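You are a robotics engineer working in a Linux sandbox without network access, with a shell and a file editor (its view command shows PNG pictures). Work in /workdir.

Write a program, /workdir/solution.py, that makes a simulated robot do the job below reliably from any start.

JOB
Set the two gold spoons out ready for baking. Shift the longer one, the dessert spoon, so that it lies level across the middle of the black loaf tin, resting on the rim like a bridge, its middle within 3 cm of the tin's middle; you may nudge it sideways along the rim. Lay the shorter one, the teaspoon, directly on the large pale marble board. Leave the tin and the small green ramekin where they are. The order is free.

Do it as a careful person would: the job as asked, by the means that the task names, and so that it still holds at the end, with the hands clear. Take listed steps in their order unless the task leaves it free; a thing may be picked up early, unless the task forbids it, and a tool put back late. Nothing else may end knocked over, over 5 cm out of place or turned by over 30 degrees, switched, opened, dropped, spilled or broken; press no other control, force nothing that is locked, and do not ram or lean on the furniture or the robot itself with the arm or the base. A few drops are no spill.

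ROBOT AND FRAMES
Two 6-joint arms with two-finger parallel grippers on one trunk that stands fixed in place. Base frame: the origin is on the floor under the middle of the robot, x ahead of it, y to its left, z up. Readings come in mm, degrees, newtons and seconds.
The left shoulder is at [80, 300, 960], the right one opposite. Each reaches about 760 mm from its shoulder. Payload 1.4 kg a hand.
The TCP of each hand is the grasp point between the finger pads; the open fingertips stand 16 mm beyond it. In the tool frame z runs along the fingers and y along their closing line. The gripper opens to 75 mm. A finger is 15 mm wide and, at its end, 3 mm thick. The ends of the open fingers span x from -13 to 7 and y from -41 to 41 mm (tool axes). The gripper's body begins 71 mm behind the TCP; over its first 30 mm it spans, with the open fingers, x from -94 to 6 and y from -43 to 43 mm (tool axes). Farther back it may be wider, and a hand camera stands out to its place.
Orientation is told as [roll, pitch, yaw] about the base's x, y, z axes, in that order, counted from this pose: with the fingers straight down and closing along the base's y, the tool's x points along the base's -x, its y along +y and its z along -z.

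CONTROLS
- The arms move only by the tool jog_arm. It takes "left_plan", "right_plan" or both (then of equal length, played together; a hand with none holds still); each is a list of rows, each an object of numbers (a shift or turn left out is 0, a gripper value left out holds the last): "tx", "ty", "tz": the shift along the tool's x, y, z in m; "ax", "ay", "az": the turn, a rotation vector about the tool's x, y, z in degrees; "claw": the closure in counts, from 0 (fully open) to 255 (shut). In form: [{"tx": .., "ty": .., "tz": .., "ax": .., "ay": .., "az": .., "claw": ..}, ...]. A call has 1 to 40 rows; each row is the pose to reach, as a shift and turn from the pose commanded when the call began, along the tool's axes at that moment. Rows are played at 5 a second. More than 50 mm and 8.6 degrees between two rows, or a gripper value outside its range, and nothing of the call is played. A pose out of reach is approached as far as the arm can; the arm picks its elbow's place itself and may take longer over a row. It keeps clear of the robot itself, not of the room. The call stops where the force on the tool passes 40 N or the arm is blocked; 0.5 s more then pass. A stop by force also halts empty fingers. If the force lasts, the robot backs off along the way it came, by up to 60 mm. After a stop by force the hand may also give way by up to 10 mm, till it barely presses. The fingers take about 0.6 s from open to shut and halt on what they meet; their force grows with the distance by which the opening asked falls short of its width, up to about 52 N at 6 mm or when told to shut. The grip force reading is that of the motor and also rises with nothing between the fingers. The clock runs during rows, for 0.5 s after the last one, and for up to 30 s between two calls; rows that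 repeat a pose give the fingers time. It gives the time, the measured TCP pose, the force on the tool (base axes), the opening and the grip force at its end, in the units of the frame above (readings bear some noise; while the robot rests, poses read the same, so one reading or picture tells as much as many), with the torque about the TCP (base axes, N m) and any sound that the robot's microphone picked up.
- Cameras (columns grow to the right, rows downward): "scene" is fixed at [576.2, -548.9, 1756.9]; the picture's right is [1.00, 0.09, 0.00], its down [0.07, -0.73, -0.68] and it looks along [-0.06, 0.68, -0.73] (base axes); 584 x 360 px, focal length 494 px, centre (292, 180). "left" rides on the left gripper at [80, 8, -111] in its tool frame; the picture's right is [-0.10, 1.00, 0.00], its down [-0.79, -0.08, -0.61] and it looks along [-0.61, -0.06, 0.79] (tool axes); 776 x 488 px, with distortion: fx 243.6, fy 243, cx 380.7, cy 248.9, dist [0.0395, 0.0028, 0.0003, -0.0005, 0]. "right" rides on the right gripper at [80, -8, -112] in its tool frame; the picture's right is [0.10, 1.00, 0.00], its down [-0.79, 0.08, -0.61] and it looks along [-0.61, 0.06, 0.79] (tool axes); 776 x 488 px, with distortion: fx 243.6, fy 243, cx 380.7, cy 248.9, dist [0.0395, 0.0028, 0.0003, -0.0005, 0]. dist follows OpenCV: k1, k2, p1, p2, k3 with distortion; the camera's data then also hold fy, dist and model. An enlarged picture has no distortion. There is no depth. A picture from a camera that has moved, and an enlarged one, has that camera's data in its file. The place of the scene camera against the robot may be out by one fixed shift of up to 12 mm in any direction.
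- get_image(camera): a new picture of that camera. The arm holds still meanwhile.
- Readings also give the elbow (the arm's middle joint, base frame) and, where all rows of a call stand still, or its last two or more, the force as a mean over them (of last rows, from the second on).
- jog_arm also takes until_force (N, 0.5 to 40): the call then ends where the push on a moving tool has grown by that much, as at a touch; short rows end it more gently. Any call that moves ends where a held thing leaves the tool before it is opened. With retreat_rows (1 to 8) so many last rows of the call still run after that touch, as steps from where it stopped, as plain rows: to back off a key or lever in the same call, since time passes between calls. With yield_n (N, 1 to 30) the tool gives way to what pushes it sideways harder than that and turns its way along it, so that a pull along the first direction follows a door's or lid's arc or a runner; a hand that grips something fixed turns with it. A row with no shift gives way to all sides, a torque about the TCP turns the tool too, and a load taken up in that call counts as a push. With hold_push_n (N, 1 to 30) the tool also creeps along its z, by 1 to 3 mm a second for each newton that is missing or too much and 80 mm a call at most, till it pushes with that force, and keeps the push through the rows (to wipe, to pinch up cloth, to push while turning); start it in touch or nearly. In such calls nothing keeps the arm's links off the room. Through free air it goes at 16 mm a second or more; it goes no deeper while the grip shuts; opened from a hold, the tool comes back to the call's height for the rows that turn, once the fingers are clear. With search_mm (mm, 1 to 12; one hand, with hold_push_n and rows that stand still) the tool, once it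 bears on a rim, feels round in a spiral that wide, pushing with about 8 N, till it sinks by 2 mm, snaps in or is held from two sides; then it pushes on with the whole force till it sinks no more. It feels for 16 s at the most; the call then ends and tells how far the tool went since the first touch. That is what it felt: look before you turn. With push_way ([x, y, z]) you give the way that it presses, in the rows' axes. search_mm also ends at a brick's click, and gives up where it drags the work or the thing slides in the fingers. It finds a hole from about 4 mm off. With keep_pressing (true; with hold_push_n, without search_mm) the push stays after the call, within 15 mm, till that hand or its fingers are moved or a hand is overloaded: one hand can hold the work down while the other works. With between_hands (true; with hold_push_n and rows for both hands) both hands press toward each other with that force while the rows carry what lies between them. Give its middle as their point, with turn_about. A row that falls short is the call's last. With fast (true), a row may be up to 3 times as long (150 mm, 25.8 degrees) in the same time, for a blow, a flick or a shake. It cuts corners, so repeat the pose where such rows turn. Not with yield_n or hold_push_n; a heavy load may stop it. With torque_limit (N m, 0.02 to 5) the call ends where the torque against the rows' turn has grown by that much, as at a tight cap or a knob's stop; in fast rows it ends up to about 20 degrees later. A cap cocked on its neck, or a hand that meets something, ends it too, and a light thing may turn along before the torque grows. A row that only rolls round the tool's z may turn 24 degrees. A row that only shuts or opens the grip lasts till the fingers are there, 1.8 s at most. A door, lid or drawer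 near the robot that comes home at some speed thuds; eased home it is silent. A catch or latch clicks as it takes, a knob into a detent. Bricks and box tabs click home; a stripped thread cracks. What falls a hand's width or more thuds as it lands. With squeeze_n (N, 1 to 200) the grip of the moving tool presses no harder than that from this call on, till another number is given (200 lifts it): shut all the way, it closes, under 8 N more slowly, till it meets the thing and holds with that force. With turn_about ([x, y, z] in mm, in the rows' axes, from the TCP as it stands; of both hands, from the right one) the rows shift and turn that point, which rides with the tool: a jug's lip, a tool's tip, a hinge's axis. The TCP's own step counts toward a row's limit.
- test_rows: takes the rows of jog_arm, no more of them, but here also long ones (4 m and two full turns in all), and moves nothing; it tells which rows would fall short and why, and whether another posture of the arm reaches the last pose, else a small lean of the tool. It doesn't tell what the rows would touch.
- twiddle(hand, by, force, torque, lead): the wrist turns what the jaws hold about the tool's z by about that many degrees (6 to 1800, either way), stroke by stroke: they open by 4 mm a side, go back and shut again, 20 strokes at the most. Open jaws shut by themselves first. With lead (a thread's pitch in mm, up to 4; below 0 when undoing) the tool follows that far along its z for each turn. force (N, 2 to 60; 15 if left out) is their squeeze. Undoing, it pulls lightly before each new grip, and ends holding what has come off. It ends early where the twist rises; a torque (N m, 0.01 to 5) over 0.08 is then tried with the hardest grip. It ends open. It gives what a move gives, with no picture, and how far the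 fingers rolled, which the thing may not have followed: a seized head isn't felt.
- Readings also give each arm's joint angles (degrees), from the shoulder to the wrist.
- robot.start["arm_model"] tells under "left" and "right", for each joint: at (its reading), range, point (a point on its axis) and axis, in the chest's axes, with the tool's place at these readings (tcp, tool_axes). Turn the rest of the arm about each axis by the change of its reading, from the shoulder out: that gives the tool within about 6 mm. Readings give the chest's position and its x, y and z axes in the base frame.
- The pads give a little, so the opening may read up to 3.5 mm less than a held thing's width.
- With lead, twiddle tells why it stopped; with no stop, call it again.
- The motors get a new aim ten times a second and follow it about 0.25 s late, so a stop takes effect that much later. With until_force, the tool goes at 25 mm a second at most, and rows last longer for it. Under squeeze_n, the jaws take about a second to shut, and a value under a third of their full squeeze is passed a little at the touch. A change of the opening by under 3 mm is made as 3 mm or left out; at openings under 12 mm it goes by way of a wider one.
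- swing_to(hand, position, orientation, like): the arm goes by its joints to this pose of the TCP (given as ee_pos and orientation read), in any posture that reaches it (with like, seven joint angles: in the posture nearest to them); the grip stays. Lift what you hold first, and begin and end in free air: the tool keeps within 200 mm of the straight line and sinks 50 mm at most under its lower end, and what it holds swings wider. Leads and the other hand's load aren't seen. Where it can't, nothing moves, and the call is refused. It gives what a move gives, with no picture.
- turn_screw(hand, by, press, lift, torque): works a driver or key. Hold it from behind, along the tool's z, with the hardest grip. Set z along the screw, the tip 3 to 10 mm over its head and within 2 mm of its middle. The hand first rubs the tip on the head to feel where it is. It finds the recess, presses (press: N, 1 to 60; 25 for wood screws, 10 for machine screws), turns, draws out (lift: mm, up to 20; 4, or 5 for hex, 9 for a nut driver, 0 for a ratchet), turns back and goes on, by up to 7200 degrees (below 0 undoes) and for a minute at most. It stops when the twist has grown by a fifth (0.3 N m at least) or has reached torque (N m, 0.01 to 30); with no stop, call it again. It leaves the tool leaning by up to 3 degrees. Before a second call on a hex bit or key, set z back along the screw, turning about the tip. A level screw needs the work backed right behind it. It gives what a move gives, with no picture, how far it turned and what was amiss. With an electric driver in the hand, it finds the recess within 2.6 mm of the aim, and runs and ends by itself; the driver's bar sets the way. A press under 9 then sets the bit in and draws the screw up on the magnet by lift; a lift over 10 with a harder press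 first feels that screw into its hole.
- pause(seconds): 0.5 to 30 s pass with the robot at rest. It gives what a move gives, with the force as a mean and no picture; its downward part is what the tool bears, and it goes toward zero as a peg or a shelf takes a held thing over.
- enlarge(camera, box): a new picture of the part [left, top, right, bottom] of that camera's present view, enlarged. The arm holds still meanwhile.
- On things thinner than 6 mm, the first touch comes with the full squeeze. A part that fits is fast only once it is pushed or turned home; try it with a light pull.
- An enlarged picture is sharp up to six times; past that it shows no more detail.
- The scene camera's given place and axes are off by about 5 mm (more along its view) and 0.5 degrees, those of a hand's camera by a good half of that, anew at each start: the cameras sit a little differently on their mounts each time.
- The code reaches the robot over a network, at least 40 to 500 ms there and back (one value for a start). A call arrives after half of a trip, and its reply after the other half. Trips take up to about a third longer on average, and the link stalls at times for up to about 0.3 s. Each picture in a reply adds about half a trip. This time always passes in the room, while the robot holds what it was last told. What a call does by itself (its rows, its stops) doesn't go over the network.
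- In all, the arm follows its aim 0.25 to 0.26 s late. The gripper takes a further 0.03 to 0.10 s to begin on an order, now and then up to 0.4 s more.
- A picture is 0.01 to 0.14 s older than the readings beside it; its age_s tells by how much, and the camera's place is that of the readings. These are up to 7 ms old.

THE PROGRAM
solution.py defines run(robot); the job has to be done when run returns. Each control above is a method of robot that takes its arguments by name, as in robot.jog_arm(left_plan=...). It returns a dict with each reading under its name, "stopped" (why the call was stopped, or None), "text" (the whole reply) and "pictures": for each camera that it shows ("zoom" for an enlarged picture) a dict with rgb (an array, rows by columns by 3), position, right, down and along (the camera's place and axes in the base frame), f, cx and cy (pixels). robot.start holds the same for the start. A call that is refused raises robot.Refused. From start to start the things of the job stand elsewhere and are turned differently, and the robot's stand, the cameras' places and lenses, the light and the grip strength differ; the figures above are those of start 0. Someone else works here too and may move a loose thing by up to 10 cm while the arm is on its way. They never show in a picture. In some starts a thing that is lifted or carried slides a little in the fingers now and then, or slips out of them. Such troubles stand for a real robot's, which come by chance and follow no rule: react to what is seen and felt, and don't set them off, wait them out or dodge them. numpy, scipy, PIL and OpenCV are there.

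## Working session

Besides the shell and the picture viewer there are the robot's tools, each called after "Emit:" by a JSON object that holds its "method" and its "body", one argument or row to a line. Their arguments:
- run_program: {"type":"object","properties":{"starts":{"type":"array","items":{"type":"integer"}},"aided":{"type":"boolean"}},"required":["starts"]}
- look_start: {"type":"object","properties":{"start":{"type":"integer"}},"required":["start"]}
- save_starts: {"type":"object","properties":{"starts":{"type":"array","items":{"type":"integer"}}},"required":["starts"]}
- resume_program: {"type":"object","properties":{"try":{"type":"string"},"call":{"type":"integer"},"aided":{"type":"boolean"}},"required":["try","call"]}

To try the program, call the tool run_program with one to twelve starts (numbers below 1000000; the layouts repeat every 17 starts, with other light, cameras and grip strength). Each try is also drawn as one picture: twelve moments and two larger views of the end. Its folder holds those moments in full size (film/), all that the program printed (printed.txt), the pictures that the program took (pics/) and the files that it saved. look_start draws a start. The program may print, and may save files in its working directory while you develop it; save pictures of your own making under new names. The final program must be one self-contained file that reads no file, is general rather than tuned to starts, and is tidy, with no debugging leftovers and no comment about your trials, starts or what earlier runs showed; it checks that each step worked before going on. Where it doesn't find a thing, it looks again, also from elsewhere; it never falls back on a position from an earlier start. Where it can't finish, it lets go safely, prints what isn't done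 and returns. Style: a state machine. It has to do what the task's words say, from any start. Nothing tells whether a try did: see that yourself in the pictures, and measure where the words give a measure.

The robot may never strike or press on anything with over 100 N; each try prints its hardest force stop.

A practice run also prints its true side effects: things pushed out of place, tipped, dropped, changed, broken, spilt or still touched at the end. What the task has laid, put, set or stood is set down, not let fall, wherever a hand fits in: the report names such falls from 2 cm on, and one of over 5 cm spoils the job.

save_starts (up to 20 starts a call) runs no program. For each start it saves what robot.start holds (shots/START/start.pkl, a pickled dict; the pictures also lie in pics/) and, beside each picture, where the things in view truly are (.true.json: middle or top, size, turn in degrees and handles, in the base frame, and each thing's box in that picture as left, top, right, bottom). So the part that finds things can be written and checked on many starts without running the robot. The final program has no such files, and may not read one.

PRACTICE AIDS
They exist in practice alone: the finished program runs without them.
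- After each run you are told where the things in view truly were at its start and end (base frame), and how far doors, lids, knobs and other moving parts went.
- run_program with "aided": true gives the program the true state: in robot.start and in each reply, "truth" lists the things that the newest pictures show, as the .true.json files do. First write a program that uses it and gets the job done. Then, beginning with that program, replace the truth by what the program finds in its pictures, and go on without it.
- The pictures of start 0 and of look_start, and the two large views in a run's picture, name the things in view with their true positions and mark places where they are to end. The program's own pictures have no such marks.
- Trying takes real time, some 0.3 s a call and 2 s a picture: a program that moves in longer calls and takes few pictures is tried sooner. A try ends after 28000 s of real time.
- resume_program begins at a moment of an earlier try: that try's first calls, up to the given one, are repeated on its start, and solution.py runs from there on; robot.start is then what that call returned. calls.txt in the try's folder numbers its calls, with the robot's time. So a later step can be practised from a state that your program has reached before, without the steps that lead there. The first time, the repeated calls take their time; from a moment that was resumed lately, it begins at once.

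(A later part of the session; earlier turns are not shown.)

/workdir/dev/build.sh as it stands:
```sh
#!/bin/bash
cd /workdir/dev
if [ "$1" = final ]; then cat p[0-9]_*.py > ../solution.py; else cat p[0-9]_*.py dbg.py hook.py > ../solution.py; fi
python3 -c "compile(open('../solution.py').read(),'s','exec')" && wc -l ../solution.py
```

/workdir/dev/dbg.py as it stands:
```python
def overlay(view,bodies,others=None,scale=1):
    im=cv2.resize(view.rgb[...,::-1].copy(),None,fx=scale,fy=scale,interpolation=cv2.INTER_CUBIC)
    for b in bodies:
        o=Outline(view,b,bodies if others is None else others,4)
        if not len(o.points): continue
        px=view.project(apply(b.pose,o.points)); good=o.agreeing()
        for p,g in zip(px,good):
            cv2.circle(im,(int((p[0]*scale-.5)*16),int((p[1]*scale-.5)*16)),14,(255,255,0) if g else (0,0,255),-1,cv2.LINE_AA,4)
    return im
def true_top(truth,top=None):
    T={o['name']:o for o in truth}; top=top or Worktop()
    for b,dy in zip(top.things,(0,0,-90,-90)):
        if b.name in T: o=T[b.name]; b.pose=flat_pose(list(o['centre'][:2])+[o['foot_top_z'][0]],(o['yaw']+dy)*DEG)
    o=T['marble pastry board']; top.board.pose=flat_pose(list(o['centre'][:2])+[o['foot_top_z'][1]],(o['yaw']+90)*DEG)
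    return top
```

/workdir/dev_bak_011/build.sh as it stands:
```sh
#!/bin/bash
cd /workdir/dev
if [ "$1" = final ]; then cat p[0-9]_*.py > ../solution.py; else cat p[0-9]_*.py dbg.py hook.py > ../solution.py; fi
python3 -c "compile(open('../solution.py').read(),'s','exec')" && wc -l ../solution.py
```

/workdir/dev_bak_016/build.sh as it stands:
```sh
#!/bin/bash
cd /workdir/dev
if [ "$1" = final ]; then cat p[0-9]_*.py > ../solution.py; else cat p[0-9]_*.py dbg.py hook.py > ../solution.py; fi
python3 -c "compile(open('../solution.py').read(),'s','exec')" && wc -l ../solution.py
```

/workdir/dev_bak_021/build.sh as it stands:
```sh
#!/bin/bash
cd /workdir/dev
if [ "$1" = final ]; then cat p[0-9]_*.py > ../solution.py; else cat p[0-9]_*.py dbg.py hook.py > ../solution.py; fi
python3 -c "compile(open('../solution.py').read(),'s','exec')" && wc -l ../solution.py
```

Emit:
{"method": "run_program", "body": {
  "starts": [215,217,218,219,220,233,231,224,229,4001,50017,987654]
}}

```text
start 215: the program ran to its end; ended at 133 s after 85 calls; force stops 0; side effects: none; picture: runs/024_start215/film.png
truly, at the start (base frame, mm): dessert spoon middle [607.0, -39.0, 999.0], turned 94.0 degrees; loaf tin middle [600.0, 45.0, 961.0], turned 94.0 degrees; teaspoon middle [595.0, 246.0, 972.0], turned 94.0 degrees; marble pastry board middle [684.0, 132.0, 918.0], turned 7.0 degrees; ramekin middle [595.0, 246.0, 947.0], turned 4.0 degrees
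truly, at the end (base frame, mm): dessert spoon middle [598.0, 49.0, 999.0], turned 96.0 degrees; loaf tin middle [600.0, 45.0, 961.0], turned 94.0 degrees; teaspoon middle [696.0, 305.0, 929.0], turned 95.0 degrees; marble pastry board middle [684.0, 132.0, 918.0], turned 7.0 degrees; ramekin middle [595.0, 246.0, 947.0], turned 4.0 degrees
truly, parts that move: radio tuning knob turns from 0 (shut) to 240 (open) degrees: 0 at the start, 0 to 0 on the way, 0 at the end; radio volume knob turns from 0 (shut) to 210 (open) degrees: 0 at the start, 0 to 0 on the way, 0 at the end
Done: the dessert spoon lies across the middle of the tin.
Done: the teaspoon lies on the board.

start 217: the program ran to its end; ended at 148 s after 87 calls; force stops 0; side effects: none; picture: runs/024_start217/film.png
truly, at the start (base frame, mm): dessert spoon middle [528.0, -49.0, 999.0], turned 80.0 degrees; loaf tin middle [542.0, 35.0, 961.0], turned 80.0 degrees; teaspoon middle [586.0, 231.0, 972.0], turned 80.0 degrees; marble pastry board middle [644.0, 99.0, 918.0], turned -7.0 degrees; ramekin middle [585.0, 231.0, 947.0], turned -10.0 degrees
truly, at the end (base frame, mm): dessert spoon middle [542.0, 34.0, 999.0], turned 80.0 degrees; loaf tin middle [542.0, 35.0, 961.0], turned 80.0 degrees; teaspoon middle [715.0, 261.0, 929.0], turned 80.0 degrees; marble pastry board middle [644.0, 99.0, 918.0], turned -7.0 degrees; ramekin middle [585.0, 231.0, 947.0], turned -10.0 degrees
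truly, parts that move: radio volume knob turns from 0 (shut) to 210 (open) degrees: 0 at the start, 0 to 0 on the way, 0 at the end; radio tuning knob turns from 0 (shut) to 240 (open) degrees: 0 at the start, 0 to 0 on the way, 0 at the end
Done: the dessert spoon lies across the middle of the tin.
Done: the teaspoon lies on the board.

start 218: the program ran to its end; ended at 149 s after 87 calls; force stops 0; side effects: none; picture: runs/024_start218/film.png
truly, at the start (base frame, mm): dessert spoon middle [593.0, -131.0, 999.0], turned 97.0 degrees; loaf tin middle [581.0, -47.0, 961.0], turned 97.0 degrees; teaspoon middle [565.0, 153.0, 972.0], turned 98.0 degrees; marble pastry board middle [660.0, 44.0, 918.0], turned 10.0 degrees; ramekin middle [565.0, 153.0, 947.0], turned 8.0 degrees
truly, at the end (base frame, mm): dessert spoon middle [580.0, -46.0, 999.0], turned 98.0 degrees; loaf tin middle [581.0, -47.0, 961.0], turned 97.0 degrees; teaspoon middle [679.0, 211.0, 929.0], turned 98.0 degrees; marble pastry board middle [660.0, 44.0, 918.0], turned 10.0 degrees; ramekin middle [565.0, 153.0, 947.0], turned 8.0 degrees
truly, parts that move: radio tuning knob turns from 0 (shut) to 240 (open) degrees: 0 at the start, 0 to 0 on the way, 0 at the end; radio volume knob turns from 0 (shut) to 210 (open) degrees: 0 at the start, 0 to 0 on the way, 0 at the end
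Done: the dessert spoon lies across the middle of the tin.
Done: the teaspoon lies on the board.

start 219: the program ran to its end; ended at 122 s after 87 calls; force stops 0; side effects: none; picture: runs/024_start219/film.png
truly, at the start (base frame, mm): dessert spoon middle [639.0, -176.0, 999.0], turned 125.0 degrees; loaf tin middle [589.0, -107.0, 961.0], turned 125.0 degrees; teaspoon middle [481.0, 62.0, 972.0], turned 126.0 degrees; marble pastry board middle [616.0, 11.0, 918.0], turned 39.0 degrees; ramekin middle [481.0, 62.0, 947.0], turned 35.0 degrees; radio volume knob middle [770.0, 314.0, 1042.0], turned to 0.0 degrees (shut 0.0, open 210.0); radio middle [827.0, 291.0, 972.0], turned -27.0 degrees
truly, at the end (base frame, mm): dessert spoon middle [594.0, -106.0, 999.0], turned 125.0 degrees; loaf tin middle [589.0, -107.0, 961.0], turned 125.0 degrees; teaspoon middle [561.0, 151.0, 929.0], turned 111.0 degrees; marble pastry board middle [616.0, 11.0, 918.0], turned 38.0 degrees; ramekin middle [481.0, 62.0, 947.0], turned 36.0 degrees; radio volume knob middle [770.0, 314.0, 1042.0], turned to 0.0 degrees (shut 0.0, open 210.0); radio middle [827.0, 291.0, 972.0], turned -27.0 degrees
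truly, parts that move: radio volume knob turns from 0 (shut) to 210 (open) degrees: 0 at the start, 0 to 0 on the way, 0 at the end; radio tuning knob turns from 0 (shut) to 240 (open) degrees: 0 at the start, 0 to 0 on the way, 0 at the end
Done: the dessert spoon lies across the middle of the tin.
Done: the teaspoon lies on the board.

start 220: the program ran to its end; ended at 144 s after 90 calls; force stops 0; side effects: none; picture: runs/024_start220/film.png
truly, at the start (base frame, mm): dessert spoon middle [495.0, 12.0, 999.0], turned -43.0 degrees; loaf tin middle [558.0, -45.0, 961.0], turned -43.0 degrees; teaspoon middle [698.0, -188.0, 972.0], turned -43.0 degrees; marble pastry board middle [556.0, -165.0, 918.0], turned -130.0 degrees; ramekin middle [698.0, -188.0, 947.0], turned -132.0 degrees; dishwasher door middle [505.0, -294.0, 524.0], turned to 0.0 degrees (shut 0.0, open 88.0)
truly, at the end (base frame, mm): dessert spoon middle [558.0, -42.0, 999.0], turned -42.0 degrees; loaf tin middle [558.0, -45.0, 961.0], turned -43.0 degrees; teaspoon middle [580.0, -250.0, 929.0], turned -41.0 degrees; marble pastry board middle [556.0, -165.0, 918.0], turned -130.0 degrees; dishwasher door middle [505.0, -294.0, 524.0], turned to 0.0 degrees (shut 0.0, open 88.0); ramekin middle [698.0, -188.0, 947.0], turned -133.0 degrees
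truly, parts that move: dishwasher door turns from 0 (shut) to 88 (open) degrees: 0 at the start, 0 to 0 on the way, 0 at the end; radio volume knob turns from 0 (shut) to 210 (open) degrees: 0 at the start, 0 to 0 on the way, 0 at the end; radio tuning knob turns from 0 (shut) to 240 (open) degrees: 0 at the start, 0 to 0 on the way, 0 at the end
Done: the dessert spoon lies across the middle of the tin.
Done: the teaspoon lies on the board.

start 233: the program ran to its end; ended at 153 s after 88 calls; force stops 0; side effects: none; picture: runs/024_start233/film.png
truly, at the start (base frame, mm): dessert spoon middle [694.0, 57.0, 999.0], turned 135.0 degrees; loaf tin middle [634.0, 117.0, 961.0], turned 135.0 degrees; teaspoon middle [500.0, 266.0, 972.0], turned 135.0 degrees; marble pastry board middle [641.0, 237.0, 918.0], turned 48.0 degrees; ramekin middle [500.0, 266.0, 947.0], turned 45.0 degrees; dishwasher start button middle [720.0, 1.0, 871.0], slid to -0.0 (shut 0.0, open 2.0)
truly, at the end (base frame, mm): dessert spoon middle [633.0, 116.0, 999.0], turned 141.0 degrees; loaf tin middle [634.0, 117.0, 961.0], turned 135.0 degrees; teaspoon middle [620.0, 310.0, 929.0], turned 136.0 degrees; marble pastry board middle [641.0, 237.0, 918.0], turned 48.0 degrees; ramekin middle [500.0, 266.0, 947.0], turned 45.0 degrees; dishwasher start button middle [720.0, 1.0, 871.0], slid to -0.0 (shut 0.0, open 2.0)
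truly, parts that move: dishwasher start button slides from 0 (shut) to 2 (open) mm: -0 at the start, -0 to -0 on the way, -0 at the end; radio tuning knob turns from 0 (shut) to 240 (open) degrees: 0 at the start, 0 to 0 on the way, 0 at the end; radio volume knob turns from 0 (shut) to 210 (open) degrees: 0 at the start, 0 to 0 on the way, 0 at the end
Done: the dessert spoon lies across the middle of the tin.
Done: the teaspoon lies on the board.

start 231: the program ran to its end; ended at 1005 s after 515 calls; force stops 0; side effects: none; picture: runs/024_start231/film.png
truly, at the start (base frame, mm): dessert spoon middle [528.0, -10.0, 999.0], turned 76.0 degrees; loaf tin middle [548.0, 73.0, 961.0], turned 76.0 degrees; teaspoon middle [605.0, 265.0, 972.0], turned 77.0 degrees; marble pastry board middle [654.0, 130.0, 918.0], turned -10.0 degrees; ramekin middle [604.0, 265.0, 947.0], turned -14.0 degrees; dishwasher door middle [549.0, 85.0, 524.0], turned to 0.0 degrees (shut 0.0, open 88.0)
truly, at the end (base frame, mm): dessert spoon middle [546.0, 76.0, 999.0], turned 77.0 degrees; loaf tin middle [548.0, 73.0, 961.0], turned 76.0 degrees; teaspoon middle [604.0, 324.0, 929.0], turned 87.0 degrees; marble pastry board middle [654.0, 130.0, 918.0], turned -11.0 degrees; ramekin middle [604.0, 265.0, 947.0], turned -14.0 degrees; dishwasher door middle [549.0, 85.0, 524.0], turned to 0.0 degrees (shut 0.0, open 88.0)
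truly, parts that move: dishwasher door turns from 0 (shut) to 88 (open) degrees: 0 at the start, 0 to 0 on the way, 0 at the end; radio volume knob turns from 0 (shut) to 210 (open) degrees: 0 at the start, 0 to 0 on the way, 0 at the end; radio tuning knob turns from 0 (shut) to 240 (open) degrees: 0 at the start, 0 to 0 on the way, 0 at the end
APPROACH: the right camera does not show the things as expected
APPROACH: the teaspoon is not where it was
APPROACH: the teaspoon is not where it was
APPROACH: the right camera does not show the things as expected
LOOK_AGAIN: the right camera does not show the things as expected
LOOK_AGAIN: the right camera does not show the things as expected
LOOK_AGAIN: the right camera does not show the things as expected
LOOK_AGAIN: the right camera does not show the things as expected
LOOK_AGAIN: the right camera does not show the things as expected
LOOK_AGAIN: the right camera does not show the things as expected
LOOK_AGAIN: the right camera does not show the things as expected
LOOK_AGAIN: the right camera does not show the things as expected
LOOK_AGAIN: the right camera does not show the things as expected
LOOK_AGAIN: the right camera does not show the things as expected
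LOOK_AGAIN: the right camera does not show the things as expected
LOOK_AGAIN: the right camera does not show the things as expected
LOOK_AGAIN: the right camera does not show the things as expected
LOOK_AGAIN: the right camera does not show the things as expected
LOOK_AGAIN: the right camera does not show the things as expected
LOOK_AGAIN: the right camera does not show the things as expected
Done: the dessert spoon lies across the middle of the tin.
Not done: the teaspoon was not found.

start 224: the program ran to its end; ended at 182 s after 103 calls; force stops 0; side effects: none; picture: runs/024_start224/film.png
truly, at the start (base frame, mm): dessert spoon middle [578.0, -72.0, 999.0], turned -60.0 degrees; loaf tin middle [621.0, -145.0, 961.0], turned -60.0 degrees; teaspoon middle [713.0, -323.0, 972.0], turned -60.0 degrees; marble pastry board middle [583.0, -260.0, 918.0], turned -147.0 degrees; dishwasher door middle [505.0, -365.0, 524.0], turned to 0.0 degrees (shut 0.0, open 88.0); ramekin middle [713.0, -323.0, 947.0], turned -150.0 degrees
truly, at the end (base frame, mm): dessert spoon middle [619.0, -146.0, 999.0], turned -60.0 degrees; loaf tin middle [621.0, -145.0, 961.0], turned -60.0 degrees; teaspoon middle [580.0, -342.0, 929.0], turned -59.0 degrees; marble pastry board middle [583.0, -260.0, 918.0], turned -147.0 degrees; dishwasher door middle [505.0, -365.0, 524.0], turned to 0.0 degrees (shut 0.0, open 88.0); ramekin middle [713.0, -323.0, 947.0], turned -150.0 degrees
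truly, parts that move: dishwasher door turns from 0 (shut) to 88 (open) degrees: 0 at the start, 0 to 0 on the way, 0 at the end; radio volume knob turns from 0 (shut) to 210 (open) degrees: 0 at the start, 0 to 0 on the way, 0 at the end; radio tuning knob turns from 0 (shut) to 240 (open) degrees: 0 at the start, 0 to 0 on the way, 0 at the end
Done: the dessert spoon lies across the middle of the tin.
Done: the teaspoon lies on the board.

start 229: the program ran to its end; ended at 143 s after 79 calls; force stops 0; side effects: none; picture: runs/024_start229/film.png
truly, at the start (base frame, mm): dessert spoon middle [528.0, -200.0, 999.0], turned 82.0 degrees; loaf tin middle [539.0, -116.0, 961.0], turned 82.0 degrees; teaspoon middle [576.0, 81.0, 972.0], turned 82.0 degrees; marble pastry board middle [639.0, -49.0, 918.0], turned -5.0 degrees; ramekin middle [576.0, 81.0, 947.0], turned -8.0 degrees
truly, at the end (base frame, mm): dessert spoon middle [541.0, -118.0, 999.0], turned 83.0 degrees; loaf tin middle [539.0, -116.0, 961.0], turned 82.0 degrees; teaspoon middle [680.0, 124.0, 929.0], turned 82.0 degrees; marble pastry board middle [639.0, -49.0, 918.0], turned -5.0 degrees; ramekin middle [576.0, 81.0, 947.0], turned -8.0 degrees
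truly, parts that move: radio volume knob turns from 0 (shut) to 210 (open) degrees: 0 at the start, 0 to 0 on the way, 0 at the end; radio tuning knob turns from 0 (shut) to 240 (open) degrees: 0 at the start, 0 to 0 on the way, 0 at the end
Done: the dessert spoon lies across the middle of the tin.
Done: the teaspoon lies on the board.

start 4001: the program ran to its end; ended at 258 s after 148 calls; force stops 0; side effects: none; picture: runs/024_start4001/film.png
truly, at the start (base frame, mm): dessert spoon middle [608.0, -136.0, 999.0], turned 127.0 degrees; loaf tin middle [557.0, -68.0, 961.0], turned 127.0 degrees; teaspoon middle [446.0, 98.0, 972.0], turned 127.0 degrees; marble pastry board middle [581.0, 49.0, 918.0], turned 40.0 degrees; ramekin middle [445.0, 98.0, 947.0], turned 37.0 degrees; radio volume knob middle [700.0, 314.0, 1042.0], turned to 0.0 degrees (shut 0.0, open 210.0); dishwasher door middle [505.0, -82.0, 524.0], turned to 0.0 degrees (shut 0.0, open 88.0)
truly, at the end (base frame, mm): dessert spoon middle [553.0, -69.0, 999.0], turned 127.0 degrees; loaf tin middle [557.0, -68.0, 961.0], turned 127.0 degrees; teaspoon middle [528.0, 183.0, 929.0], turned 100.0 degrees; marble pastry board middle [581.0, 49.0, 918.0], turned 40.0 degrees; ramekin middle [444.0, 98.0, 947.0], turned 36.0 degrees; radio volume knob middle [700.0, 314.0, 1042.0], turned to 0.0 degrees (shut 0.0, open 210.0); dishwasher door middle [505.0, -82.0, 524.0], turned to 0.0 degrees (shut 0.0, open 88.0)
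truly, parts that move: radio volume knob turns from 0 (shut) to 210 (open) degrees: 0 at the start, 0 to 0 on the way, 0 at the end; dishwasher door turns from 0 (shut) to 88 (open) degrees: 0 at the start, 0 to 0 on the way, 0 at the end; radio tuning knob turns from 0 (shut) to 240 (open) degrees: 0 at the start, 0 to 0 on the way, 0 at the end
CARRY: the left arm stopped in row 2 (left hand): the held thing left the tool; the commanded pose is now the measured one
CARRY: the left arm stopped in row 5 (left hand): the held thing left the tool; the commanded pose is now the measured one
Done: the dessert spoon lies across the middle of the tin.
Done: the teaspoon lies on the board.

start 50017: the program ran to its end; ended at 130 s after 90 calls; force stops 0; side effects: none; picture: runs/024_start50017/film.png
truly, at the start (base frame, mm): dessert spoon middle [578.0, -72.0, 999.0], turned -60.0 degrees; loaf tin middle [621.0, -145.0, 961.0], turned -60.0 degrees; teaspoon middle [713.0, -323.0, 972.0], turned -60.0 degrees; marble pastry board middle [583.0, -260.0, 918.0], turned -147.0 degrees; dishwasher door middle [505.0, -365.0, 524.0], turned to 0.0 degrees (shut 0.0, open 88.0); ramekin middle [713.0, -323.0, 947.0], turned -150.0 degrees
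truly, at the end (base frame, mm): dessert spoon middle [621.0, -147.0, 999.0], turned -60.0 degrees; loaf tin middle [621.0, -145.0, 961.0], turned -60.0 degrees; teaspoon middle [583.0, -351.0, 929.0], turned -59.0 degrees; marble pastry board middle [583.0, -260.0, 918.0], turned -147.0 degrees; dishwasher door middle [505.0, -365.0, 524.0], turned to 0.0 degrees (shut 0.0, open 88.0); ramekin middle [713.0, -323.0, 947.0], turned -150.0 degrees
truly, parts that move: dishwasher door turns from 0 (shut) to 88 (open) degrees: 0 at the start, 0 to 0 on the way, 0 at the end; radio volume knob turns from 0 (shut) to 210 (open) degrees: 0 at the start, 0 to 0 on the way, 0 at the end; radio tuning knob turns from 0 (shut) to 240 (open) degrees: 0 at the start, 0 to 0 on the way, 0 at the end
Done: the dessert spoon lies across the middle of the tin.
Done: the teaspoon lies on the board.

start 987654: the program ran to its end; ended at 185 s after 108 calls; force stops 0; side effects: none; picture: runs/024_start987654/film.png
truly, at the start (base frame, mm): dessert spoon middle [556.0, -26.0, 999.0], turned 89.0 degrees; loaf tin middle [557.0, 59.0, 961.0], turned 89.0 degrees; teaspoon middle [572.0, 259.0, 972.0], turned 89.0 degrees; marble pastry board middle [649.0, 137.0, 918.0], turned 2.0 degrees; ramekin middle [572.0, 259.0, 947.0], turned -1.0 degrees
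truly, at the end (base frame, mm): dessert spoon middle [557.0, 57.0, 999.0], turned 88.0 degrees; loaf tin middle [557.0, 59.0, 961.0], turned 89.0 degrees; teaspoon middle [691.0, 280.0, 929.0], turned 77.0 degrees; marble pastry board middle [649.0, 137.0, 918.0], turned 2.0 degrees; ramekin middle [572.0, 259.0, 947.0], turned -1.0 degrees
truly, parts that move: radio volume knob turns from 0 (shut) to 210 (open) degrees: 0 at the start, 0 to 0 on the way, 0 at the end; radio tuning knob turns from 0 (shut) to 240 (open) degrees: 0 at the start, 0 to 0 on the way, 0 at the end
Done: the dessert spoon lies across the middle of the tin.
Done: the teaspoon lies on the board.
```

View /workdir/runs/024_start231/film.png

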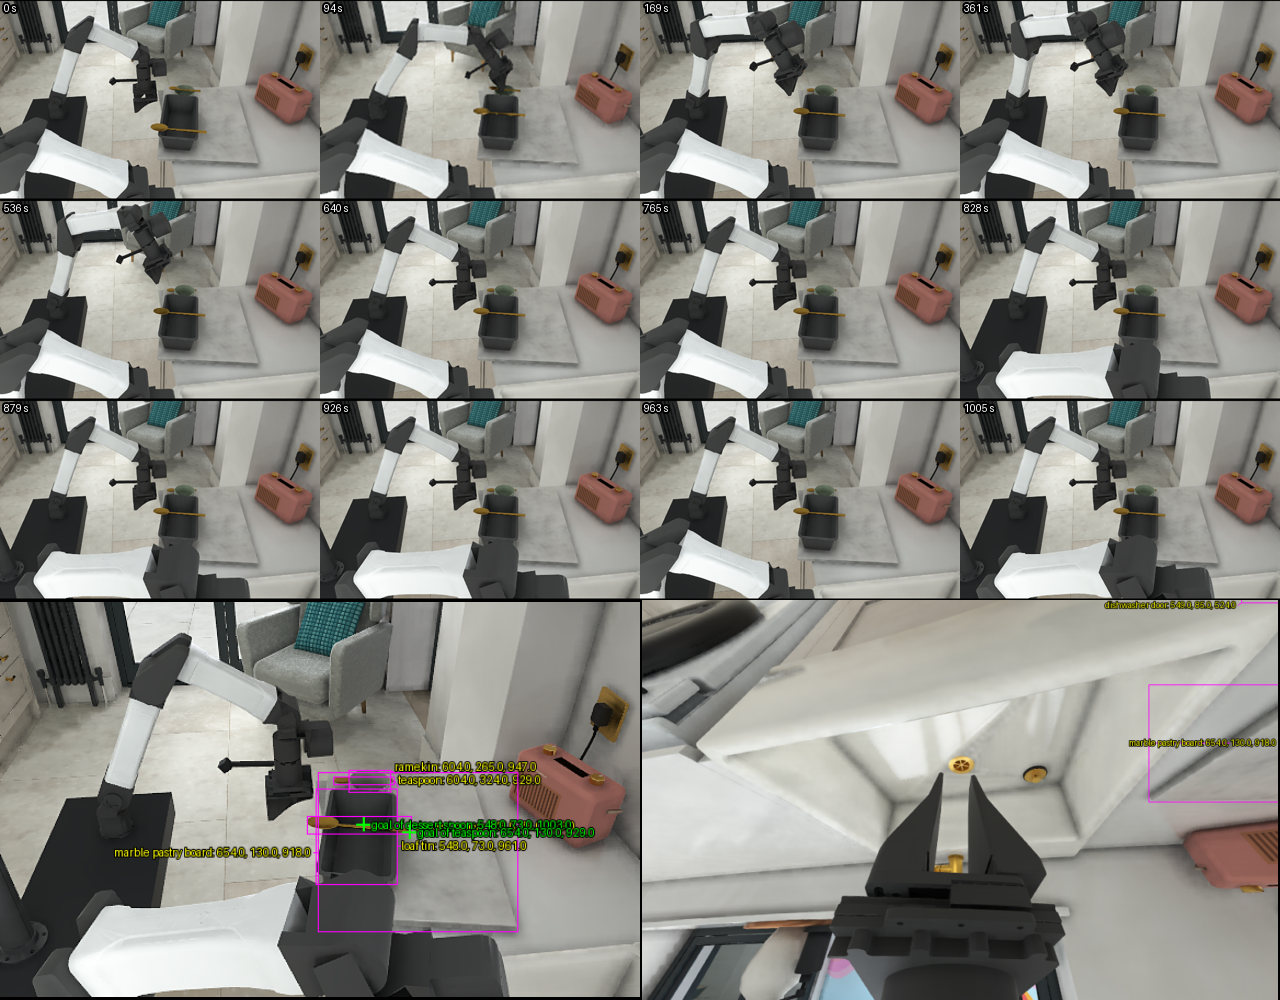

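```bash
cd /workdir/runs/024_start231; ls pics | grep png | sed -n 1,400p | tr '\n' ' ' | cut -c1-2500; echo; sed -n '70,150p' calls.txt | awk '{printf "%s:%s:%s ", $1,$2,substr($4,1,3)}'; echo; cat /workdir/dev/replay.py /workdir/dev/mont.py
```

```text
000_left.png 000_right.png 000_scene.png 001_scene.png 002_zoom.png 003_zoom.png 004_zoom.png 005_zoom.png 007_zoom.png 013_left.png 018_left.png 022_left.png 046_scene.png 047_zoom.png 048_zoom.png 049_zoom.png 050_zoom.png 052_zoom.png 057_left.png 063_left.png 069_left.png 074_left.png 079_left.png 097_scene.png 098_zoom.png 099_zoom.png 100_zoom.png 101_zoom.png 103_zoom.png 107_scene.png 108_zoom.png 109_zoom.png 110_zoom.png 111_left.png 113_left.png 114_zoom.png 115_zoom.png 116_zoom.png 117_zoom.png 118_zoom.png 119_zoom.png 120_zoom.png 127_scene.png 128_zoom.png 129_left.png 130_left.png 131_zoom.png 132_zoom.png 133_zoom.png 134_zoom.png 135_zoom.png 137_zoom.png 143_scene.png 144_zoom.png 145_right.png 146_right.png 147_zoom.png 148_zoom.png 149_zoom.png 150_zoom.png 151_zoom.png 152_zoom.png 154_zoom.png 160_scene.png 161_zoom.png 162_left.png 163_left.png 164_zoom.png 165_zoom.png 166_zoom.png 167_zoom.png 168_zoom.png 169_zoom.png 177_right.png 180_scene.png 181_zoom.png 182_zoom.png 183_zoom.png 184_zoom.png 185_zoom.png 189_scene.png 190_zoom.png 191_zoom.png 192_zoom.png 199_left.png 202_scene.png 203_zoom.png 204_zoom.png 205_zoom.png 206_zoom.png 207_zoom.png 210_scene.png 211_zoom.png 212_zoom.png 213_zoom.png 214_left.png 215_left.png 216_zoom.png 217_zoom.png 218_zoom.png 219_zoom.png 220_zoom.png 221_zoom.png 227_scene.png 228_zoom.png 229_left.png 230_left.png 231_zoom.png 232_zoom.png 233_zoom.png 234_zoom.png 235_zoom.png 236_zoom.png 242_scene.png 243_zoom.png 244_right.png 245_right.png 246_zoom.png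 247_zoom.png 248_zoom.png 249_zoom.png 250_zoom.png 251_zoom.png 252_zoom.png 259_left.png 262_scene.png 263_zoom.png 264_zoom.png 265_zoom.png 266_zoom.png 267_zoom.png 270_scene.png 271_zoom.png 272_zoom.png 273_zoom.png 274_left.png 275_left.png 276_zoom.png 277_zoom.png 278_zoom.png 279_zoom.png 280_zoom.png 281_zoom.png 282_zoom.png 288_scene.png 289_zoom.png 290_left.png 291_left.png 292_zoom.png 293_zoom.png 294_zoom.png 295_zoom.png 296_zoom.png 297_zoom.png 303_scene.png 304_zoom.png 305_right.png 306_right.png 307_zoom.png 308_zoom.png 309_zoom.png 310_zoom.png 311_zoom.png 312_zoom.png 313_zoom.png 318_scene.png 319_zoom.png 320_left.png 321_left.png 322_zoom.png 323_zoom.png 324_zoom.png 325_zoom.png 326_zoom.png 327_zoom.png 334_right.png 337_scene.png 338_zoom.png 339_zoom.png 340_zoom.png 341_zoom.png 342_zoom.png 343_zoom.png 344_zoom.png 347_scene.png 348_zoom.png 349_zoom.png 350_zoom.png 351_right.png 354_scene.pn

70:108.2:jog 71:109.7:jog 72:110.8:jog 73:112.0:jog 74:113.1:jog 75:115.1:jog 76:116.0:jog 77:118.2:jog 78:120.5:jog 79:120.6:get 80:122.0:enl 81:122.6:enl 82:122.9:enl 83:127.8:enl 84:129.8:enl 85:136.1:jog 86:138.2:jog 87:138.3:get 88:140.6:enl 89:140.9:enl 90:144.6:enl 91:146.7:get 92:147.1:get 93:149.1:enl 94:149.4:enl 95:149.7:enl 96:150.0:enl 97:150.2:enl 98:153.9:enl 99:156.1:enl 100:162.4:jog 101:164.6:jog 102:166.9:jog 103:169.3:jog 104:169.5:get 105:171.3:enl 106:175.2:get 107:175.7:get 108:177.2:enl 109:177.6:enl 110:177.8:enl 111:178.2:enl 112:182.6:enl 113:185.9:enl 114:191.7:jog 115:193.9:jog 116:196.0:jog 117:198.2:jog 118:198.4:get 119:200.2:enl 120:201.5:get 121:201.9:get 122:204.2:enl 123:204.5:enl 124:204.8:enl 125:205.1:enl 126:205.6:enl 127:209.1:enl 128:211.1:enl 129:216.0:jog 130:218.1:jog 131:220.5:jog 132:222.8:jog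 133:222.9:get 134:224.3:enl 135:228.4:get 136:228.9:get 137:231.2:enl 138:231.5:enl 139:231.8:enl 140:232.1:enl 141:234.6:enl 142:238.1:enl 143:243.5:jog 144:245.8:jog 145:248.1:jog 146:250.1:jog 147:252.4:jog 148:252.5:get 149:256.4:jog 150:258.5:jog 
# offline: replays a log's pictures through the current search code (survey k, then the confirm that follows it)
exec(open('common.py').read())
class Fake:
    Refused=KeyError
    def __init__(s,L): s.L=L; s.start=L[0][2]; s.i=0; s.zooms=[]
    def get_image(s,camera): return s.L[s.i][2]
    def enlarge(s,camera,box):
        b=np.array(box); return min(s.zooms,key=lambda c:np.abs(np.array(c[1]['box'])-b).sum())[2]
def desc(b): return f'{b.name} {b.position.round(1)} yaw {yaw_of(b.pose)/DEG:.1f} pitch {pitch_of(b.pose)/DEG:.1f} roll {np.arctan2(b.pose[2,1],b.pose[2,2])/DEG:.0f}'
notes=[]; fit0=fit
def fit(s,f,se):
    r=fit0(s,f,se)
    if s[0][1].name=='teaspoon' and list(f)[0].name=='teaspoon': notes.append('+'.join(f'{x:.2f}' for x in r[0]*r[1]/(r[1]+10)))
    return r
def go(run,k=1):
    L=pickle.load(open(f'../runs/{run}/log.pkl','rb')); F=Fake(L); job=Job(F)
    i=[i for i,c in enumerate(L) if c[0]=='get_image' and c[1]['camera']=='scene'][k]; F.i=i; j=i+1
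    while j<len(L) and L[j][0]=='enlarge': F.zooms.append(L[j]); j+=1
    t=time.time(); job.survey(); sp=job.worktop.teaspoon
    print(run,f'{time.time()-t:.0f}s',*notes,'\n   ',desc(sp) if sp in job.seen.found else 'MISSING',in_place(job.worktop,sp)); notes.clear()
    while j<len(L) and L[j][0]!='get_image': j+=1
    if j==len(L) or sp not in job.seen.found or L[j][1]['camera']=='scene': return
    h=job.hands[L[j][1]['camera']=='right']; F.i=j; h._take(L[j-1][2]); h.register(job.seen.landmarks); t=time.time()
    ok=job.seen.confirm(sp,h.camera.whole); print('    confirm',ok,f'{time.time()-t:.0f}s',*notes,'\n   ',desc(sp),in_place(job.worktop,sp)); notes.clear()
    ims=[overlay(v,[sp],o+[sp],488/v.rgb.shape[0])[:486] for v,_,o in (job.seen.evidence[sp][0],job.seen._sighting(h.camera.whole,sp))]
    cv2.imwrite(f'/tmp/rp_{run}.jpg',np.hstack(ims))
    p=make_plan(job.worktop,[h],sp)
    if p: z=p.grip[:3,2]; print(f"    plan cost {p.cost:.1f} tilt {np.degrees(np.arcsin(z[0])):.0f} roll {np.degrees(np.arctan2(z[1],-z[2])):.0f} along {(p.grip@[.5,0,12,1])[0]:.0f} goal",p.goal[:3,3],round(yaw_of(p.goal)/DEG),round(pitch_of(p.goal)/DEG))
    else: print('    NO PLAN')
for r in sys.argv[1:]:
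    go(*([r] if ':' not in r else [r.split(':')[0],int(r.split(':')[1])]))
import sys,cv2,numpy as np,os
def mont(files,out,cols=2,w=776,h=488,labels=None):
    ims=[]
    for i,f in enumerate(files):
        im=cv2.imread(f) if isinstance(f,str) else f
        s=min(w/im.shape[1],h/im.shape[0]); im=cv2.resize(im,None,fx=s,fy=s,interpolation=cv2.INTER_AREA if s<1 else cv2.INTER_CUBIC)
        c=np.zeros((h,w,3),np.uint8); c[:im.shape[0],:im.shape[1]]=im[:h,:w]
        cv2.putText(c,labels[i] if labels else (os.path.basename(f) if isinstance(f,str) else str(i)),(4,16),0,.55,(0,0,255),2); ims.append(c)
    while len(ims)%cols: ims.append(ims[0]*0)
    cv2.imwrite(out,np.vstack([np.hstack(ims[i:i+cols]) for i in range(0,len(ims),cols)]))
if __name__=='__main__':
    cols=int(sys.argv[2]); w=int(sys.argv[3])
    mont(sys.argv[4:],sys.argv[1],cols,w,int(w*488/776))
```

```bash
cd /workdir/runs/024_start231/pics; python3 /workdir/dev/mont.py /tmp/m.jpg 3 520 097_scene.png 103_zoom.png 110_zoom.png 113_left.png 114_zoom.png 117_zoom.png 130_left.png 146_right.png 163_left.png 177_right.png 199_left.png 351_right.png
```

```text
(no output)
```

View /tmp/m.jpg

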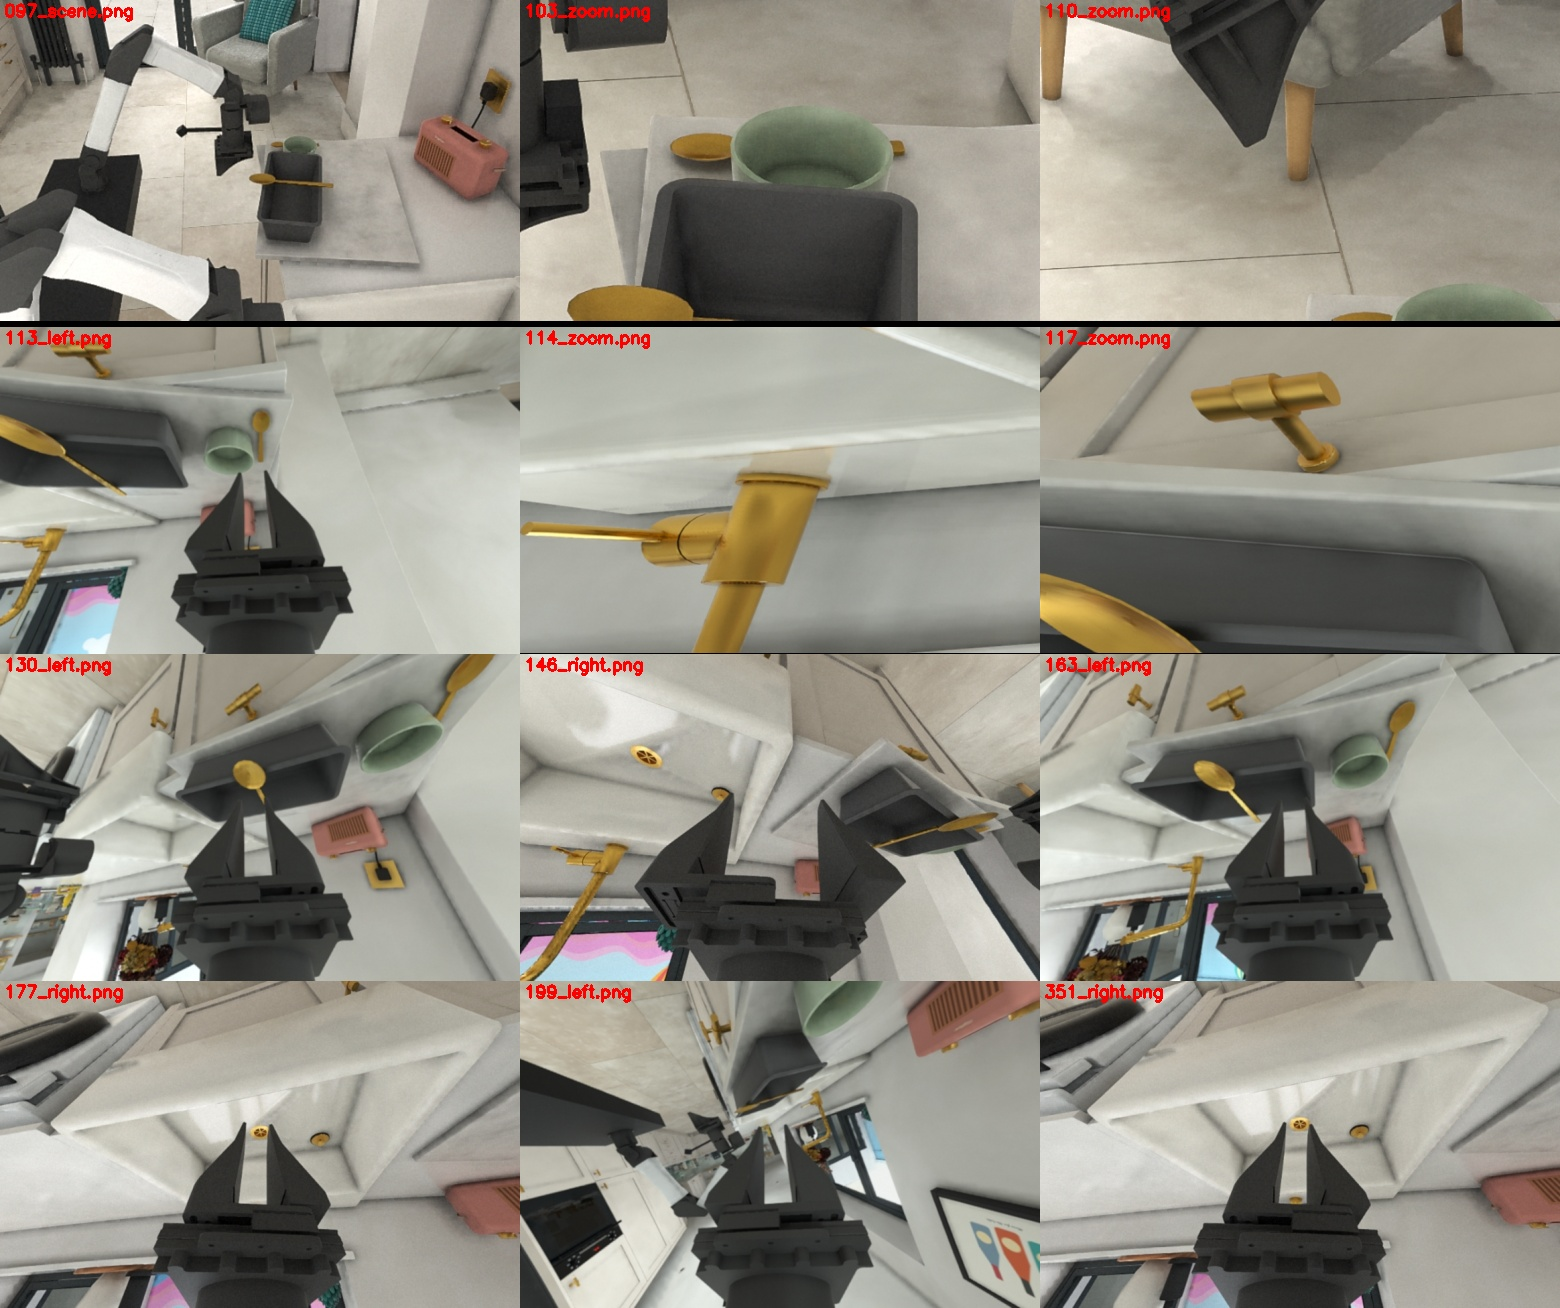

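```bash
cd /workdir/dev; ./build.sh; echo "SETBACKS_IN_ALL=3" >> ../solution.py
```

```text
1566 ../solution.py
```

Emit:
{"method": "run_program", "body": {
  "starts": [231,224,987654]
}}

```text
start 231: the program ran to its end; ended at 414 s after 211 calls; force stops 0; side effects: none; picture: runs/025_start231/film.png
truly, at the start (base frame, mm): dessert spoon middle [528.0, -10.0, 999.0], turned 76.0 degrees; loaf tin middle [548.0, 73.0, 961.0], turned 76.0 degrees; teaspoon middle [605.0, 265.0, 972.0], turned 77.0 degrees; marble pastry board middle [654.0, 130.0, 918.0], turned -10.0 degrees; ramekin middle [604.0, 265.0, 947.0], turned -14.0 degrees; dishwasher door middle [549.0, 85.0, 524.0], turned to 0.0 degrees (shut 0.0, open 88.0)
truly, at the end (base frame, mm): dessert spoon middle [545.0, 76.0, 999.0], turned 77.0 degrees; loaf tin middle [548.0, 73.0, 961.0], turned 76.0 degrees; teaspoon middle [600.0, 326.0, 929.0], turned 87.0 degrees; marble pastry board middle [654.0, 130.0, 918.0], turned -11.0 degrees; ramekin middle [604.0, 265.0, 947.0], turned -14.0 degrees
truly, parts that move: dishwasher door turns from 0 (shut) to 88 (open) degrees: 0 at the start, 0 to 0 on the way, 0 at the end; radio volume knob turns from 0 (shut) to 210 (open) degrees: 0 at the start, 0 to 0 on the way, 0 at the end; radio tuning knob turns from 0 (shut) to 240 (open) degrees: 0 at the start, 0 to 0 on the way, 0 at the end
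APPROACH: the teaspoon is not where it was
APPROACH: the teaspoon is not where it was
APPROACH: the teaspoon is not where it was
Done: the dessert spoon lies across the middle of the tin.
Not done: the teaspoon has not been laid on the board.

start 224: the program ran to its end; ended at 189 s after 106 calls; force stops 0; side effects: none; picture: runs/025_start224/film.png
truly, at the start (base frame, mm): dessert spoon middle [578.0, -72.0, 999.0], turned -60.0 degrees; loaf tin middle [621.0, -145.0, 961.0], turned -60.0 degrees; teaspoon middle [713.0, -323.0, 972.0], turned -60.0 degrees; marble pastry board middle [583.0, -260.0, 918.0], turned -147.0 degrees; dishwasher door middle [505.0, -365.0, 524.0], turned to 0.0 degrees (shut 0.0, open 88.0); ramekin middle [713.0, -323.0, 947.0], turned -150.0 degrees
truly, at the end (base frame, mm): dessert spoon middle [621.0, -144.0, 999.0], turned -60.0 degrees; loaf tin middle [621.0, -145.0, 961.0], turned -60.0 degrees; teaspoon middle [581.0, -342.0, 929.0], turned -59.0 degrees; marble pastry board middle [583.0, -260.0, 918.0], turned -147.0 degrees; dishwasher door middle [505.0, -365.0, 524.0], turned to 0.0 degrees (shut 0.0, open 88.0); ramekin middle [713.0, -323.0, 947.0], turned -150.0 degrees
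truly, parts that move: dishwasher door turns from 0 (shut) to 88 (open) degrees: 0 at the start, 0 to 0 on the way, 0 at the end; radio volume knob turns from 0 (shut) to 210 (open) degrees: 0 at the start, 0 to 0 on the way, 0 at the end; radio tuning knob turns from 0 (shut) to 240 (open) degrees: 0 at the start, 0 to 0 on the way, 0 at the end
Done: the dessert spoon lies across the middle of the tin.
Done: the teaspoon lies on the board.

start 987654: the program ran to its end; ended at 175 s after 104 calls; force stops 0; side effects: marble board is still touched; picture: runs/025_start987654/film.png
truly, at the start (base frame, mm): dessert spoon middle [556.0, -26.0, 999.0], turned 89.0 degrees; loaf tin middle [557.0, 59.0, 961.0], turned 89.0 degrees; teaspoon middle [572.0, 259.0, 972.0], turned 89.0 degrees; marble pastry board middle [649.0, 137.0, 918.0], turned 2.0 degrees; ramekin middle [572.0, 259.0, 947.0], turned -1.0 degrees
truly, at the end (base frame, mm): dessert spoon middle [553.0, 58.0, 999.0], turned 90.0 degrees; loaf tin middle [557.0, 59.0, 961.0], turned 89.0 degrees; teaspoon middle [691.0, 279.0, 929.0], turned 77.0 degrees; marble pastry board middle [649.0, 137.0, 918.0], turned 2.0 degrees; ramekin middle [572.0, 259.0, 947.0], turned -1.0 degrees
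truly, parts that move: radio volume knob turns from 0 (shut) to 210 (open) degrees: 0 at the start, 0 to 0 on the way, 0 at the end; radio tuning knob turns from 0 (shut) to 240 (open) degrees: 0 at the start, 0 to 0 on the way, 0 at the end
Done: the dessert spoon lies across the middle of the tin.
Done: the teaspoon lies on the board.
```

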